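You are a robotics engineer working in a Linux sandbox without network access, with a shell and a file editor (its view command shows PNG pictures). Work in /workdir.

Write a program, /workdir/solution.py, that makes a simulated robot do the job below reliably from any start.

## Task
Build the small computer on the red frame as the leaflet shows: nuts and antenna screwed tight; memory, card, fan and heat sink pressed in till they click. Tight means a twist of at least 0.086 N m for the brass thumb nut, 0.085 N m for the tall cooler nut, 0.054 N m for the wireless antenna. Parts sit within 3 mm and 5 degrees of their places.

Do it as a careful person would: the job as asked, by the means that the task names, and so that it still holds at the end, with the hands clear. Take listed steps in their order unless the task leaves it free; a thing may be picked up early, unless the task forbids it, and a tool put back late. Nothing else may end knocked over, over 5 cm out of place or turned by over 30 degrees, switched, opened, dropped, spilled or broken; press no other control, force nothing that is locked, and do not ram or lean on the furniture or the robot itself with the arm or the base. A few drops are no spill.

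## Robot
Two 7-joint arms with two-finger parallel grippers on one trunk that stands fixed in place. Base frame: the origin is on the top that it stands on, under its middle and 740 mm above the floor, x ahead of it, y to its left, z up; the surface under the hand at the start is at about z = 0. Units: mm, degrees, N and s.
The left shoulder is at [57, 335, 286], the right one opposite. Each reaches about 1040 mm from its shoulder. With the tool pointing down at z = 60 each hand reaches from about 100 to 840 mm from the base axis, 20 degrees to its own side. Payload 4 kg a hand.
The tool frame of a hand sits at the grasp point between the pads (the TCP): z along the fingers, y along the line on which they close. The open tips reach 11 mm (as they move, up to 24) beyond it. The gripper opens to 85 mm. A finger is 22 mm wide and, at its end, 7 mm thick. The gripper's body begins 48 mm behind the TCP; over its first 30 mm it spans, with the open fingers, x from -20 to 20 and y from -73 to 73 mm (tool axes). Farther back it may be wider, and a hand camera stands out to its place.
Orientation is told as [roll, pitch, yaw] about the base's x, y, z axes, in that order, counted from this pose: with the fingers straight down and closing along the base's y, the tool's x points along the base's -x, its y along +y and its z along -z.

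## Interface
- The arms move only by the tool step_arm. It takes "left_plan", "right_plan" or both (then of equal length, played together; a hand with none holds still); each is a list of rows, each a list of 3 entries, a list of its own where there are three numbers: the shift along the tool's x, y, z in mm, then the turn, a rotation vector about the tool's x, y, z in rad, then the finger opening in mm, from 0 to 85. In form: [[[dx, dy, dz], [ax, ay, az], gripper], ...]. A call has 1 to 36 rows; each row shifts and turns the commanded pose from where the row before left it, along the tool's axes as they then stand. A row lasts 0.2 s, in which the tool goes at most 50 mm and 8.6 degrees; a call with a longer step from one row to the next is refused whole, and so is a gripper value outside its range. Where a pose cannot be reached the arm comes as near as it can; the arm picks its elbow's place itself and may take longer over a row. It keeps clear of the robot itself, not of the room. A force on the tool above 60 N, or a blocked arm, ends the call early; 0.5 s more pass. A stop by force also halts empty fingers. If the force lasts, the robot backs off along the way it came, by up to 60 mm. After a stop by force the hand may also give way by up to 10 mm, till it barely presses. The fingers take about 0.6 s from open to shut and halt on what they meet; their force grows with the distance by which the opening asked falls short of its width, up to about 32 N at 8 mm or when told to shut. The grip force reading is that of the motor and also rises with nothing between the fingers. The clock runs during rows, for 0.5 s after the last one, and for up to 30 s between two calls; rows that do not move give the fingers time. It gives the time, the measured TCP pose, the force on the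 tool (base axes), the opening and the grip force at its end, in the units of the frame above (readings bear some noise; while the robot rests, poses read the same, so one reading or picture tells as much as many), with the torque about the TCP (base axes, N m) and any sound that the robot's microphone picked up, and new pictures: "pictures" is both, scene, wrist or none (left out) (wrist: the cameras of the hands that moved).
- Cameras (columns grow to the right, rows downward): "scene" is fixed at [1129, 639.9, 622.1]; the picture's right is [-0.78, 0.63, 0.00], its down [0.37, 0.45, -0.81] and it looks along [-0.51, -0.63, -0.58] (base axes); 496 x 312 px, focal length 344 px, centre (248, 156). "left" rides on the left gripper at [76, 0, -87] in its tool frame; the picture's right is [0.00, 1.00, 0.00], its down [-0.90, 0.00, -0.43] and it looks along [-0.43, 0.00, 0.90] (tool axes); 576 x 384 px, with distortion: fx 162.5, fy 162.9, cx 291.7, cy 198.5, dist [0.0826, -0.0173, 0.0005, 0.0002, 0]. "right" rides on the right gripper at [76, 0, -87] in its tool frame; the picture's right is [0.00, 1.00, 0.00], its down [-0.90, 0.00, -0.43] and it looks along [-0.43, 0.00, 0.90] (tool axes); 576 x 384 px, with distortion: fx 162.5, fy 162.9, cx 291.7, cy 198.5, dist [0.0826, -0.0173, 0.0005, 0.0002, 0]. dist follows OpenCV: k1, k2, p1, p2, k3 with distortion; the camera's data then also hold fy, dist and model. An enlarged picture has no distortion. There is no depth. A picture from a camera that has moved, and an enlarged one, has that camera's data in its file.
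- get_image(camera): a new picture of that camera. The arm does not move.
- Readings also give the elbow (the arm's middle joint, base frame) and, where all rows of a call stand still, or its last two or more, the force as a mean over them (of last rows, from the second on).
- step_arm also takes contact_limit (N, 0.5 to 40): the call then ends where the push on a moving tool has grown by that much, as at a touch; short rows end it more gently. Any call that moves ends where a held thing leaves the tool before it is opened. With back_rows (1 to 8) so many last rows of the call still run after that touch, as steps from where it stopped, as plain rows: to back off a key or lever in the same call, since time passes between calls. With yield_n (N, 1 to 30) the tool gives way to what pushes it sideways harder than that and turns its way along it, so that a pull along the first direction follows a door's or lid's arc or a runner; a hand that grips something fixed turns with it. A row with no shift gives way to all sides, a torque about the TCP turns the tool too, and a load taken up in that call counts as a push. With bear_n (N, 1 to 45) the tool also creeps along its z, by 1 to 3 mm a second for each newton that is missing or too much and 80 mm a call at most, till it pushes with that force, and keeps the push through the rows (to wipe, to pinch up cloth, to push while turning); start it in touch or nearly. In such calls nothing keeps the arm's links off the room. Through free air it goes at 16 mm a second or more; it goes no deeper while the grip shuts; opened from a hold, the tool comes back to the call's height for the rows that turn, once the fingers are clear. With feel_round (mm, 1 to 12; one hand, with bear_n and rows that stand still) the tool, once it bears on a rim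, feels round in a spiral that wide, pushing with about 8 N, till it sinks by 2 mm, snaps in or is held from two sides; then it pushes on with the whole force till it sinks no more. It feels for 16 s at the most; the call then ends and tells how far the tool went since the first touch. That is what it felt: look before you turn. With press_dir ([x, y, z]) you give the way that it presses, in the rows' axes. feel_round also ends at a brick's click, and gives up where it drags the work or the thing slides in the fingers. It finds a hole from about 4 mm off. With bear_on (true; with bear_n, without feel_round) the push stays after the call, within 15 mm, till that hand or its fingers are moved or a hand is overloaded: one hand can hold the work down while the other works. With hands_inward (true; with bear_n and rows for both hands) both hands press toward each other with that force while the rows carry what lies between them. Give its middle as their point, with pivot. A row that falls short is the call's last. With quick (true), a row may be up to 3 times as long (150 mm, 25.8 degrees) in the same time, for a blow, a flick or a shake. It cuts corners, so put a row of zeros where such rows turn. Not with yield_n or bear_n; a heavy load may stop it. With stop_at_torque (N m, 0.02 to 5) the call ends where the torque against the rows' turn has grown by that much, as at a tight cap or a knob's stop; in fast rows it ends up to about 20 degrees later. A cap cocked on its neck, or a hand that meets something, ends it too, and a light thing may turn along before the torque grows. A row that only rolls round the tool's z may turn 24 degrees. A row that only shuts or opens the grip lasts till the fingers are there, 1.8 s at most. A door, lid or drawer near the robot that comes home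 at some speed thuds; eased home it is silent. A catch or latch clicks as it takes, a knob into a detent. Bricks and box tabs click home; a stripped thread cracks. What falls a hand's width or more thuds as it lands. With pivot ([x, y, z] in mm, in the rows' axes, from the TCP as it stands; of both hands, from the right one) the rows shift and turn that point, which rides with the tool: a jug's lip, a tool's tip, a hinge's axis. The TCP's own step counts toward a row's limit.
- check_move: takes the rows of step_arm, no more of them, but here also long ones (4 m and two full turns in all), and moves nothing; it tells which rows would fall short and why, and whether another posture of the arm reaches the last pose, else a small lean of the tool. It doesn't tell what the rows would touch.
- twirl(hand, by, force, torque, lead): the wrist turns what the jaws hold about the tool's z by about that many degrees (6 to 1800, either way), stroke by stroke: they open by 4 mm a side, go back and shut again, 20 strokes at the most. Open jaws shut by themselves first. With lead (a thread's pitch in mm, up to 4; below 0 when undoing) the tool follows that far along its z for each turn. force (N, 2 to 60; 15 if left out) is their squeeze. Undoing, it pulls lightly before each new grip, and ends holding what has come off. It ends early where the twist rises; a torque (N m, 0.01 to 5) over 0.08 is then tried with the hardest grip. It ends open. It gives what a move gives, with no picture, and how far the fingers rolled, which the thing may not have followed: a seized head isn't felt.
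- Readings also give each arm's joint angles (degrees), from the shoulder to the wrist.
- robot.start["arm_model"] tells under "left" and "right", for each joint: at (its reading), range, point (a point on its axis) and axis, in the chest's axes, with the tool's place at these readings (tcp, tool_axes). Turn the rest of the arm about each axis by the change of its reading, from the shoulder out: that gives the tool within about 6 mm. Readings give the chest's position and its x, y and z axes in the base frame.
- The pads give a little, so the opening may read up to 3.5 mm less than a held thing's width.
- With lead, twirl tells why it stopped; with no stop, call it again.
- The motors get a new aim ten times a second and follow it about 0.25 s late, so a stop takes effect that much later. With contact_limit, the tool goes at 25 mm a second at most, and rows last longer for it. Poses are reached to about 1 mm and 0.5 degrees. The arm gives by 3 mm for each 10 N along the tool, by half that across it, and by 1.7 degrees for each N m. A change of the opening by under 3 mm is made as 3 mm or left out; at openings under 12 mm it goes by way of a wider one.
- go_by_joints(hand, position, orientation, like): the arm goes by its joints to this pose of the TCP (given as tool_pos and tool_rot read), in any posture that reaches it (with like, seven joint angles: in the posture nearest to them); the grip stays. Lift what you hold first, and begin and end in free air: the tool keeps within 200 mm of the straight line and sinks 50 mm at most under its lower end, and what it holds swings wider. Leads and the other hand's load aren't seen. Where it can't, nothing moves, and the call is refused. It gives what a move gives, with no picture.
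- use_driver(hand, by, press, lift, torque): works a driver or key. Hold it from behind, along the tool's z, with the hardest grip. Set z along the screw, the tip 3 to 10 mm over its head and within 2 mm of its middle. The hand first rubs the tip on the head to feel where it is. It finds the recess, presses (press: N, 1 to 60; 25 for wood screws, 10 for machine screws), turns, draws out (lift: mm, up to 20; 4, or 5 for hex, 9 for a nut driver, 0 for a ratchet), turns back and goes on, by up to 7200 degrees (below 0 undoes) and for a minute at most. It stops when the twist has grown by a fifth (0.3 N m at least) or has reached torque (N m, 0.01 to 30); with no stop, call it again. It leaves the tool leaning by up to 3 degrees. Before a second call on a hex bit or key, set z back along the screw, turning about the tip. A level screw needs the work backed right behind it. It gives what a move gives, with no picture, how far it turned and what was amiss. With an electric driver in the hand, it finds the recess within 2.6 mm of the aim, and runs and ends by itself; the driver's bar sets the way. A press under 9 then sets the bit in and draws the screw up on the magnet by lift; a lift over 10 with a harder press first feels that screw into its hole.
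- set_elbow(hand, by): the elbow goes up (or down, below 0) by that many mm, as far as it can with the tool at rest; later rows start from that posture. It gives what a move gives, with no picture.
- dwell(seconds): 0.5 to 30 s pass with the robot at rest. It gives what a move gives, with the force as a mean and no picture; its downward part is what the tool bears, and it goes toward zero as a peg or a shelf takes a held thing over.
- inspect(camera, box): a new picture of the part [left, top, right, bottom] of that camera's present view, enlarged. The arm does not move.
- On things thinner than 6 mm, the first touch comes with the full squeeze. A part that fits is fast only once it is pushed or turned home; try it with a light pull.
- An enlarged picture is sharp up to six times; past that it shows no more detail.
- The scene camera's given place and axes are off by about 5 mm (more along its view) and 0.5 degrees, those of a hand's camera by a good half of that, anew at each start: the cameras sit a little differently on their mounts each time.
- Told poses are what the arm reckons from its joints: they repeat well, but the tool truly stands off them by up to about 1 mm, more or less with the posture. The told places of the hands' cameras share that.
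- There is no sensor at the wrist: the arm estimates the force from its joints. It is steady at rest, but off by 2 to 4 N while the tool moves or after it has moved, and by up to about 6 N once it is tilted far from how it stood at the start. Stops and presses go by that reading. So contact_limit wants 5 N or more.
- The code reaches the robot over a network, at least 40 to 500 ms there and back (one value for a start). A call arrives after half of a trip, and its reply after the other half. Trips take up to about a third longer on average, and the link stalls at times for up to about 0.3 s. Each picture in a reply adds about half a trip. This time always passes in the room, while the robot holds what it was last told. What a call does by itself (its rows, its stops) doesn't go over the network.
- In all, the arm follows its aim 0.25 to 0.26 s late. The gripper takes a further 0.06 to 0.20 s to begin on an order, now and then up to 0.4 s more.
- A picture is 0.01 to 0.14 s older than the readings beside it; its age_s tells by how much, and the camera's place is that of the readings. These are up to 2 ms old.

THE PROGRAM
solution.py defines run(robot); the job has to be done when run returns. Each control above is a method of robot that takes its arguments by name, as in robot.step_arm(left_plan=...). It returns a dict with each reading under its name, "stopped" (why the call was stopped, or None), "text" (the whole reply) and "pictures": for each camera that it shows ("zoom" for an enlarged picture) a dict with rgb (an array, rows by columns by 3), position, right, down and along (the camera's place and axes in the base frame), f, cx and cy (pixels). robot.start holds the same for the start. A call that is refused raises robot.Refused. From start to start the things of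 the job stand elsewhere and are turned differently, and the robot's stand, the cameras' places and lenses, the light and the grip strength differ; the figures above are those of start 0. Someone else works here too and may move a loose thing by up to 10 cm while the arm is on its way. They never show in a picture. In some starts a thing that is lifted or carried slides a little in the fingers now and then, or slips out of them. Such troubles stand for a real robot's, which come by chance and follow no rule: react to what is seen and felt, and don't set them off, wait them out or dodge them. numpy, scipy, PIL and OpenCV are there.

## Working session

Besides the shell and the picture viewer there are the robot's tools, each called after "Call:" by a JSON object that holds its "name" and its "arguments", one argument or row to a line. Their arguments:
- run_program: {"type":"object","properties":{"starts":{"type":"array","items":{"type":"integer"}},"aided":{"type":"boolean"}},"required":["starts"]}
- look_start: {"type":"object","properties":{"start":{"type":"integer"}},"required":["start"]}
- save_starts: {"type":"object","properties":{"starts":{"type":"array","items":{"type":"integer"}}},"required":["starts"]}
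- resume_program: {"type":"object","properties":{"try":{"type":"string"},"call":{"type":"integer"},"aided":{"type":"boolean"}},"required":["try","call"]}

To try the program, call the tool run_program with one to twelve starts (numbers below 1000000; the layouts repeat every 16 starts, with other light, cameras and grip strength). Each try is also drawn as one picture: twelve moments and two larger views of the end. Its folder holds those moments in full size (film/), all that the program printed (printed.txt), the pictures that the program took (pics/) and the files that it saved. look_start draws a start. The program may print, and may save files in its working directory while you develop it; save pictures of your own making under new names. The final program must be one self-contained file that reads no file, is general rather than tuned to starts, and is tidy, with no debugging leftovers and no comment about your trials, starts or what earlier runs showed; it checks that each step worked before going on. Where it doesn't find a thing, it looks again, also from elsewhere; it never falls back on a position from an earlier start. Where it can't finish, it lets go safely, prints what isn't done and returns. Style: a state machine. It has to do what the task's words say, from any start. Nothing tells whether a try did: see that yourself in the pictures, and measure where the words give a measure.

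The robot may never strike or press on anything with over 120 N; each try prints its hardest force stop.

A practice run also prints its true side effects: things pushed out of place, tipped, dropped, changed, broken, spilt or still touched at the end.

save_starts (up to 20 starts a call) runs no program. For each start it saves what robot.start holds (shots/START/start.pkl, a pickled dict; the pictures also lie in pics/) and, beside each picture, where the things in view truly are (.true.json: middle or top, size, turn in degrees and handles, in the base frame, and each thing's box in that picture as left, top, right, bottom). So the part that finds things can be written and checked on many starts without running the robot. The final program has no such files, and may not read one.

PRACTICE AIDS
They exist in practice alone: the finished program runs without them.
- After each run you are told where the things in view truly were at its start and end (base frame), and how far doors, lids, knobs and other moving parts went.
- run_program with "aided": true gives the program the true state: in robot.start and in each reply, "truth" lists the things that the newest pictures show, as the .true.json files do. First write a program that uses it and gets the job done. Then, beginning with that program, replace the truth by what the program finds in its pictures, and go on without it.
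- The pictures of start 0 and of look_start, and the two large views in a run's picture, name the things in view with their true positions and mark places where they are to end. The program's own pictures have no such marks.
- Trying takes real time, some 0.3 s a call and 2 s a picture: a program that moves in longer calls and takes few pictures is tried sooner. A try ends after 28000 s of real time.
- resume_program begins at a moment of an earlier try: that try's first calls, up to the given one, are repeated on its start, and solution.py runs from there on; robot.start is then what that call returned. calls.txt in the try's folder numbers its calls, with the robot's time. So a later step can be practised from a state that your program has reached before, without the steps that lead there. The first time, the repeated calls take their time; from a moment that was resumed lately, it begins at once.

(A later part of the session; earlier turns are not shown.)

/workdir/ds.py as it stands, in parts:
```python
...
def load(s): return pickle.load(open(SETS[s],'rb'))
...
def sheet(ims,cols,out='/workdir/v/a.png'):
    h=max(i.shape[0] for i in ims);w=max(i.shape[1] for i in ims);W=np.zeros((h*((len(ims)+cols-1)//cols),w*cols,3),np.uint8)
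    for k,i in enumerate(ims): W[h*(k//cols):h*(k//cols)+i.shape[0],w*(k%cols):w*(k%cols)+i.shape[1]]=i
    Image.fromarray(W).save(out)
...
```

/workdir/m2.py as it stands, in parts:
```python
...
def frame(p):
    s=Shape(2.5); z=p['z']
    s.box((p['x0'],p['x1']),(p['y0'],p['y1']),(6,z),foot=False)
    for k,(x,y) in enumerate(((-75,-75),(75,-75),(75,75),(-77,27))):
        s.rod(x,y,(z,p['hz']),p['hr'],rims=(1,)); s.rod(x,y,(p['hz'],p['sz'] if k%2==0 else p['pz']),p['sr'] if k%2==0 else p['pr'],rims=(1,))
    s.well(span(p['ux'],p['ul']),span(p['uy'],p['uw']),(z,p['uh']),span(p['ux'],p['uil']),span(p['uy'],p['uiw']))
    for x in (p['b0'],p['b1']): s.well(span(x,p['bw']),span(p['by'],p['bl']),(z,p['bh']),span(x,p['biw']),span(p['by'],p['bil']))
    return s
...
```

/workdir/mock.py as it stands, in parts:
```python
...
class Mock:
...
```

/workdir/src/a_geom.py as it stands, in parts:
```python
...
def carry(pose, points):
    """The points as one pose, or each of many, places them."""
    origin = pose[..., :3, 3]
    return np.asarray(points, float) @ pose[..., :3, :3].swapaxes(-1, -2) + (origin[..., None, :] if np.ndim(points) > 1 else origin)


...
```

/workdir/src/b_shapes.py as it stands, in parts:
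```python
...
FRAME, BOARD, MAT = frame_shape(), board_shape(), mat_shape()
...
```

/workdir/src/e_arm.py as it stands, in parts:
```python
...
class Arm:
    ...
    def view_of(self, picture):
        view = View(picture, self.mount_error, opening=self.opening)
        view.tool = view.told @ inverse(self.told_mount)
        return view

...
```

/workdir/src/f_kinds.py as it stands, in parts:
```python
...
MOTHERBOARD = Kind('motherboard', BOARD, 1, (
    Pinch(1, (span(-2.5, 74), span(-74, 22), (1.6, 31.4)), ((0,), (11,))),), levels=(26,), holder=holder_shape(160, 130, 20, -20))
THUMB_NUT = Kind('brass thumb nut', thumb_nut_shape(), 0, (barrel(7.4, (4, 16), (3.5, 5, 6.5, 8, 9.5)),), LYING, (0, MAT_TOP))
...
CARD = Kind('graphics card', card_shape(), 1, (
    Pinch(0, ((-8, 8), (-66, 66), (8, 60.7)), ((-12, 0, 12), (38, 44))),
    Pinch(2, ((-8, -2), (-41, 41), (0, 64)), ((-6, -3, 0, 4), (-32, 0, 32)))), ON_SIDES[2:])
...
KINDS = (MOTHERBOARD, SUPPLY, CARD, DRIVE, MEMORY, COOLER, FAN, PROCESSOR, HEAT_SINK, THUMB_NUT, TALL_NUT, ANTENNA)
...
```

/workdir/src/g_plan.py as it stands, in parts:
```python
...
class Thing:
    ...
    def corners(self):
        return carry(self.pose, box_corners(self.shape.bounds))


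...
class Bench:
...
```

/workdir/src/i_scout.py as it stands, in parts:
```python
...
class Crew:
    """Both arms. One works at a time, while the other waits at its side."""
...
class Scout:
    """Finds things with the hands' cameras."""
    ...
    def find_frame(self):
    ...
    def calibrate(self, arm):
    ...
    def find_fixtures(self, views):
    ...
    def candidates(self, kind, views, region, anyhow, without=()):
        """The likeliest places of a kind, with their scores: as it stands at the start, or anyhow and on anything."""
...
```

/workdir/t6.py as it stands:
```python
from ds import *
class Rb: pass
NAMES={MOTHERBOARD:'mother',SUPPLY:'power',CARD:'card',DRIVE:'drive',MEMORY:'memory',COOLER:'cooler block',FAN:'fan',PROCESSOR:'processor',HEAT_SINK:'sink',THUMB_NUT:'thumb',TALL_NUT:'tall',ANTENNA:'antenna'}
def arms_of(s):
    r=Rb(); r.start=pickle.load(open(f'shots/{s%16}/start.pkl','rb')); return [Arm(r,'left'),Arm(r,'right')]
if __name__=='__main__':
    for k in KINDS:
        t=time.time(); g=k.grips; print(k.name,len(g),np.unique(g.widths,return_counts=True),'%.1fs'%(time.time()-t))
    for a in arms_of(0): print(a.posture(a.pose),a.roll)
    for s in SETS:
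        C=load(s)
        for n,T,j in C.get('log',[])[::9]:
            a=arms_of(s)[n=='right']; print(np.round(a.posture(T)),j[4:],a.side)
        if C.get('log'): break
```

```bash
cd /workdir; ls -la runs/016_start21 runs/016_start22 runs/016_start17 2>&1 | head -50; cat runs/016_start21/log.txt | cut -c1-200 | tail -30; tail -5 runs/016_start22/log.txt | cut -c1-300; free -m; nproc; uptime; ps aux --sort=-%cpu | head -8
```

```text
runs/016_start17:
total 124
drwxr-xr-x  4 agent agent  4096 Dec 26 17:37 .
drwxr-xr-x 48 agent agent  4096 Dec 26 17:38 ..
drwxr-xr-x  2 agent agent  4096 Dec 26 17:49 .link
-rw-r--r--  1 agent agent  4226 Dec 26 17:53 log.txt
drwxr-xr-x  2 agent agent  4096 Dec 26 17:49 pics
-rw-r--r--  1 agent agent    55 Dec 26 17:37 printed.txt
-rw-r--r--  1 agent agent 96663 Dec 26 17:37 solution.py

runs/016_start21:
total 1948
drwxr-xr-x  4 agent agent    4096 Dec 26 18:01 .
drwxr-xr-x 48 agent agent    4096 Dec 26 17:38 ..
-rw-r--r--  1 agent agent      33 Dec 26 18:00 D.pkl
-rw-r--r--  1 agent agent    1107 Jan  1  1970 calls.txt
drwxr-xr-x  2 agent agent    4096 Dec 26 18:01 film
-rw-r--r--  1 agent agent 1863413 Jan  1  1970 film.png
-rw-r--r--  1 agent agent    3615 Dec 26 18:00 log.txt
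drwxr-xr-x  2 agent agent    4096 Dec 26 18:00 pics
-rw-r--r--  1 agent agent     507 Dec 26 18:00 printed.txt
-rw-r--r--  1 agent agent   96663 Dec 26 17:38 solution.py

runs/016_start22:
total 2016
drwxr-xr-x  4 agent agent    4096 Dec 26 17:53 .
drwxr-xr-x 48 agent agent    4096 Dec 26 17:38 ..
-rw-r--r--  1 agent agent    1146 Jan  1  1970 calls.txt
drwxr-xr-x  2 agent agent    4096 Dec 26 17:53 film
-rw-r--r--  1 agent agent 1933835 Jan  1  1970 film.png
-rw-r--r--  1 agent agent    3967 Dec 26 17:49 log.txt
drwxr-xr-x  2 agent agent    4096 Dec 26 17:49 pics
-rw-r--r--  1 agent agent      55 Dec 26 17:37 printed.txt
-rw-r--r--  1 agent agent   96663 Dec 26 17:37 solution.py
#30 t91 inspect left [90, 60, 330, 220]
#31 t91 inspect left [254, 60, 494, 220]
#32 t91 inspect left [70, 0, 514, 296]
#33 t98 step_ l 23  [430.1, 469.4, 331.1] [-0.1, 0.0, -90.2] F [0.2, 0.1, -0.9] w 85.1 J7 -62.5 
#34 t135 step_ r 34  [642.3, -70.2, 209.4] [0.1, -0.4, -65.3] F [1.1, -0.2, -0.2] w 85.1 J7 82.8 
#35 t135 inspect right [171, 0, 539, 245]
#36 t168 step_ r 13  [593.2, -60.8, 170.4] [0.1, 0.1, -153.2] F [3.7, -0.8, -0.6] w 85.1 J7 -1.2 
#37 t168 inspect right [135, 0, 472, 225]
#38 t172 step_ r 11  [615.4, -39.5, 139.7] [-0.2, -0.1, 128.0] F [3.2, -1.1, 0.8] w 85.1 J7 -72.4 
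#39 t172 inspect right [35, 0, 456, 281]
#40 t209 step_ r 30  [561.5, -22.3, 151.0] [0.3, -0.2, -8.0] F [3.4, -1.6, 0.1] w 85.1 J7 121.9 
#41 t209 inspect right [192, 166, 416, 316]
#42 t209 inspect right [186, 179, 400, 321]
#43 t214 step_ r 11  [680.7, -100.5, 221.6] [0.2, 0.0, -89.8] F [3.3, 0.5, 0.5] w 85.1 J7 64.6 
#44 t214 inspect right [90, 60, 330, 220]
#45 t214 inspect right [254, 60, 494, 220]
#46 t214 inspect right [70, 0, 514, 296]
#47 t218 step_ r 4  [590.9, -200.1, 221.8] [0.2, 0.1, -89.9] F [3.1, 0.6, -0.3] w 85.1 J7 66.6 
#48 t218 inspect right [90, 60, 330, 220]
#49 t218 inspect right [254, 60, 494, 220]
#50 t218 inspect right [70, 0, 514, 296]
#51 t220 step_ r 4  [681.2, -300.7, 220.4] [0.2, 0.1, -90.3] F [2.4, 1.4, 0.0] w 85.1 J7 79.6 
#52 t220 inspect right [90, 60, 330, 220]
#53 t220 inspect right [254, 60, 494, 220]
#54 t220 inspect right [70, 0, 514, 296]
#55 t223 step_ r 4  [590.9, -399.6, 220.6] [-0.1, -0.3, -89.8] F [4.6, -0.1, -0.5] w 85.1 J7 87.7 
#56 t223 inspect right [90, 60, 330, 220]
#57 t223 inspect right [254, 60, 494, 220]
#58 t223 inspect right [70, 0, 514, 296]
#59 t226 step_ r 4  [681.2, -499.6, 219.7] [-0.2, -0.1, -90.1] F [2.7, 2.4, -2.4] w 85.1 J7 98.8 
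#59 t116 step_ r 4  [630.1, -549.3, 220.0] [-0.1, -0.1, -89.9] F [-0.8, -2.0, 0.4] w 85.3 J7 104.2 
#60 t116 inspect right [90, 60, 330, 220]
#61 t116 inspect right [254, 60, 494, 220]
#62 t116 inspect right [70, 0, 514, 296]
motherboard [('0.75', 'err [-0.1  0.5] foot -0.2 yaw -0.2 tilt 0/0'), ('0.38', 'err [ 0.3 93.8] foot -3.9 yaw +178.2 tilt 2/0'), ('0.38', 'err [  6. -79.] foot -3.0 yaw +11.4 tilt 5/0'), ('0.36', 'err [60.1 24.8] foot -3.1 yaw +103.2 tilt 4/0')]
               total        used        free      shared  buff/cache   available
Mem:            3984         276        3789          13          84        3707
Swap:              0           0           0
2
 18:07:22 up 11:32,  0 users,  load average: 3.06, 5.55, 8.90
USER       PID %CPU %MEM    VSZ   RSS TTY      STAT START   TIME COMMAND
root        53  1.3  0.0      0     0 ?        S    06:34   9:19 [kswapd0]
root         1  0.4  0.3  65924 13468 ?        S<Ll 06:34   3:06 /process_api --firecracker-init --addr 0.0.0.0:2024 --max-ws-buffer-size 32768 --block-local-connections --log-vsock-port 5002 --control-vsock-port 5001 --listen-vsock-port 2024 --tcp-readiness-only --auth-required
root     13377  0.2  0.0      0     0 ?        I    17:56   0:01 [kworker/0:2-cgroup_free]
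root     11781  0.2  0.0      0     0 ?        I    17:52   0:01 [kworker/1:3-events]
root      4053  0.1  0.0      0     0 ?        I    17:41   0:02 [kworker/0:1-cgroup_pidlist_destroy]
root     18728  0.1  0.0      0     0 ?        I    18:07   0:00 [kdamond.0]
```

```bash
cd /workdir
for d in runs/016*; do echo $d $(ls $d/pics | grep -c png) $(tail -1 $d/log.txt | cut -c1-60); done; ls runs/016_start22/pics | head -8; cat runs/016_start22/pics/$(ls runs/016_start22/pics | grep json | sed -n 9p) | head -c 900; echo; head -34 runs/016_start22/log.txt | cut -c1-150
python3 - <<'E'
import resource,time
t=time.process_time()
import numpy, cv2; from scipy.spatial.transform import Rotation
print(resource.getrusage(0).ru_maxrss/1e3,time.process_time()-t)
exec(open('/workdir/ds.py').read().split('from PIL')[0])
print(resource.getrusage(0).ru_maxrss/1e3,time.process_time())
for k in KINDS: t=time.process_time(); print(k.name,len(k.grips),resource.getrusage(0).ru_maxrss/1e3,round(time.process_time()-t,2))
E
env | grep -i thread
```

```text
runs/016_start17 43 power supply [('0.87', 'err [-0.9 1.6] foot -1.9 yaw +0.1 t
runs/016_start18 43 #63 t140 inspect right [70, 0, 514, 296]
runs/016_start19 43 memory module [('0.71', 'err [-1.1 -3.7] foot +0.5 yaw +0.6
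runs/016_start20 43 processor [('0.80', 'err [0.8 1.3] foot -0.1 yaw -0.2 tilt 1
runs/016_start21 40 #59 t226 step_ r 4 [681.2, -499.6, 219.7] [-0.2, -0.1, -90.
runs/016_start22 43 motherboard [('0.75', 'err [-0.1 0.5] foot -0.2 yaw -0.2 ti
runs/016_start24 43 #62 t95 inspect right [70, 0, 514, 296]
runs/016_start27 35 #52 t222 inspect right [90, 60, 330, 220]
runs/016_start28 43 #62 t93 inspect right [70, 0, 514, 296]
runs/016_start29 34 #50 t219 inspect right [70, 0, 514, 296]
runs/016_start30 43 #62 t85 inspect right [70, 0, 514, 296]
runs/016_start31 43 #62 t91 inspect right [70, 0, 514, 296]
000_left.json
000_left.png
000_right.json
000_right.png
000_scene.json
000_scene.png
007_zoom.json
007_zoom.png
{"position": [630.7, -54.9, 307.1], "right": [-1.0, 0.0, -0.002], "down": [-0.0009, 0.9039, 0.4279], "along": [0.0019, 0.4279, -0.9039], "f": 407.6, "cx": 474.6, "cy": 330.5, "age_s": 0.029}
#1 t4 go_by l 0  [450.1, 399.9, 320.5] [0.0, 0.0, 99.5] F [2.2, 1.2, -0.8] w 85.3 J7 90.5 
#2 t7 go_by r 0  [450.1, -400.1, 319.9] [0.1, 0.1, -99.3] F [-1.7, -1.6, -0.9] w 85.3 J7 90.8 
#3 t15 step_ r 23  [429.7, -469.6, 330.8] [0.1, 0.0, 89.9] F [-0.1, 1.3, 0.3] w 85.3 J7 -64.0 
#4 t18 step_ l 11  [602.8, -4.4, 209.0] [0.2, 0.1, 58.1] F [1.0, 0.0, -0.6] w 85.3 J7 85.7 
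#5 t18 inspect left [49, 0, 418, 246]
#6 t21 step_ l 13  [552.8, -6.2, 169.6] [0.0, 0.0, 145.1] F [3.3, 1.9, 0.7] w 85.3 J7 2.9 
#7 t21 inspect left [124, 0, 461, 225]
#8 t24 step_ l 13  [571.9, -31.5, 139.1] [0.1, 0.0, -135.6] F [0.9, 1.9, 0.0] w 85.3 J7 -68.7 
#9 t24 inspect left [135, 0, 555, 280]
#10 t31 step_ l 30  [516.8, -40.8, 150.7] [0.0, -0.3, 0.6] F [2.0, 1.2, 0.3] w 85.3 J7 125.6 
#11 t31 inspect left [158, 167, 385, 318]
#12 t31 inspect left [185, 179, 397, 320]
#13 t36 step_ l 16  [631.0, 21.2, 219.9] [-0.1, 0.2, 90.0] F [1.6, 1.9, 0.0] w 85.3 J7 58.5 
#14 t36 inspect left [90, 60, 330, 220]
#15 t36 inspect left [254, 60, 494, 220]
#16 t36 inspect left [70, 0, 514, 296]
#17 t38 step_ l 4  [540.9, 121.1, 220.7] [0.0, 0.1, 89.9] F [2.5, 1.3, -1.0] w 85.3 J7 62.3 
#18 t38 inspect left [90, 60, 330, 220]
#19 t38 inspect left [254, 60, 494, 220]
#20 t38 inspect left [70, 0, 514, 296]
#21 t40 step_ l 4  [631.4, 220.8, 220.2] [-0.1, -0.2, 90.0] F [0.9, 2.0, -0.2] w 85.3 J7 75.3 
#22 t40 inspect left [90, 60, 330, 220]
#23 t40 inspect left [254, 60, 494, 220]
#24 t40 inspect left [70, 0, 514, 296]
#25 t43 step_ l 4  [541.9, 320.7, 220.7] [-0.1, -0.2, 90.0] F [1.2, 1.7, 1.1] w 85.3 J7 84.5 
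#26 t43 inspect left [90, 60, 330, 220]
#27 t43 inspect left [254, 60, 494, 220]
#28 t43 inspect left [70, 0, 514, 296]
#29 t45 step_ l 4  [631.2, 421.5, 219.4] [0.0, -0.1, 89.8] F [3.2, 2.5, 0.4] w 85.3 J7 95.6 
#30 t45 inspect left [90, 60, 330, 220]
#31 t45 inspect left [254, 60, 494, 220]
#32 t45 inspect left [70, 0, 514, 296]
#33 t50 step_ l 23  [430.0, 469.6, 329.9] [0.0, -0.2, -89.9] F [1.6, 2.5, 0.0] w 85.3 J7 -62.3 
#34 t58 step_ r 34  [649.2, -91.0, 210.7] [-0.4, -0.1, -67.8] F [-1.0, -3.8, 2.0] w 85.3 J7 82.9 
78.628 0.641835055
83.108 0.73839083
motherboard 46 90.908 0.26
power supply 1002 154.976 0.31
graphics card 1048 154.976 0.51
drive 1354 154.976 0.25
memory module 2152 165.512 0.54
cooler 1590 167.472 0.36
fan 2760 197.436 0.46
processor 488 197.436 0.15
heat sink 4804 197.436 0.57
brass thumb nut 2628 203.924 0.67
tall cooler nut 2380 203.924 0.64
antenna 2992 220.18 1.1
```

```bash
cd /workdir; cat > ds2.py <<'E'
from mock import *
import resource,os
def rss(): return round(resource.getrusage(0).ru_maxrss/1e3)
def pic(f):
    d=json.load(open(f[:-4]+'.json')); d['rgb']=np.array(Image.open(f).convert('RGB')); return d
def zooms(run): return sorted(f for f in glob.glob(f'/workdir/runs/{run}/pics/*_zoom.png'))
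FULL=[17,18,19,20,22,24,28,30,31]
def survey_set(s,run='016'):
    """bench with frame, scout, 30 views"""
    m=Mock(s); m.start['pictures']={n:pic(f'/workdir/runs/{run}_start{s}/pics/000_{n}.png') for n in('left','right','scene')}
    b=Bench(); c=Crew(m,b); sc=Scout(m,c,b); fs=zooms(f'{run}_start{s}'); cache=f'/workdir/v/cal{s}.pkl'; views=[]
    cal=pickle.load(open(cache,'rb')) if os.path.exists(cache) else {}
    if not cal: sc.find_frame(); fr=b.frame.pose
    for k,a in enumerate(c.arms):
        if a.name not in cal:
            vs=[a.view_of(pic(f)) for f in fs[20*k:20*k+5]]; cal[a.name]=calibrate(fr,vs[:4],vs[4]); fr=cal[a.name][1]
        a.mount_error=cal[a.name][0]; b.frame=Thing(FRAME,cal[a.name][1]); views+=[a.view_of(pic(f)) for f in fs[20*k+5:20*k+20]]
    pickle.dump(cal,open(cache,'wb')); return b,sc,views
from t6 import NAMES
def shot_truth(s):
    out={}
    for f in glob.glob(f'/workdir/shots/{s%16}/pics/*.true.json'):
        for t in json.load(open(f))['things']: out[(t['name'],tuple(t['centre']))]=t
    return list(out.values())
def terr(tr,kind,pose):
    m=carry(pose,kind.shape.middle); ts=[t for t in tr if NAMES[kind] in t['name']]
    return min([np.linalg.norm(m-t['centre']) for t in ts] or [-1])
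E
cat > t9.py <<'E'
from ds2 import *
import cProfile,pstats
b,sc,views=survey_set(22); print(rss(),time.process_time())
sheet([v.rgb[::2,::2] for v in views],6)
pr=cProfile.Profile(); pr.enable()
sc.find_fixtures(views[2::3]); print(rss(),time.process_time())
region=np.transpose([b.mat.corners.min(0) - (110, 30, 0), b.mat.corners.max(0) + 30])[:2]
for kind in (MOTHERBOARD,CARD,THUMB_NUT):
    print([round(c,2) for p,c in sc.candidates(kind,[v for k,v in enumerate(views) if k%3<2],region,False)],rss(),time.process_time())
pr.disable(); pstats.Stats(pr).sort_stats('tottime').print_stats(14)
E
OMP_NUM_THREADS=1 python3 t9.py 2>&1 | cut -c1-150
```

```text
259 5.051034435
545 9.256605507
[np.float64(0.74), np.float64(0.39), np.float64(0.38), np.float64(0.37)] 1241 17.163148586
[np.float64(0.72), np.float64(0.53), np.float64(0.51), np.float64(0.49)] 1846 30.045977158
[np.float64(0.54), np.float64(0.49), np.float64(0.36), np.float64(0.35)] 2201 37.187868774
         1510651 function calls (1510418 primitive calls) in 30.537 seconds

   Ordered by: internal time
   List reduced from 287 to 14 due to restriction <14>

   ncalls  tottime  percall  cumtime  percall filename:lineno(function)
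   171/43    8.025    0.047   26.881    0.625 /workdir/src/d_tint.py:112(__call__)
    12526    5.052    0.000    5.052    0.000 {remap}
    58321    2.926    0.000    2.926    0.000 {method 'reduce' of 'numpy.ufunc' objects}
     6709    2.909    0.000    3.615    0.001 /workdir/src/c_view.py:26(project)
    12526    1.807    0.000    7.280    0.001 /workdir/src/c_view.py:91(sample)
     2180    1.343    0.001    1.343    0.001 {blur}
      230    0.613    0.003    0.613    0.003 /workdir/src/a_geom.py:82(wrapped)
     1924    0.557    0.000    1.526    0.001 /workdir/src/a_geom.py:131(piercing)
      684    0.475    0.001    0.475    0.001 {GaussianBlur}
    74559    0.448    0.000    0.448    0.000 {method 'reshape' of 'numpy.ndarray' objects}
    43911    0.395    0.000    0.395    0.000 {method 'astype' of 'numpy.ndarray' objects}
     3174    0.345    0.000    0.345    0.000 {method 'argmax' of 'numpy.ndarray' objects}
```

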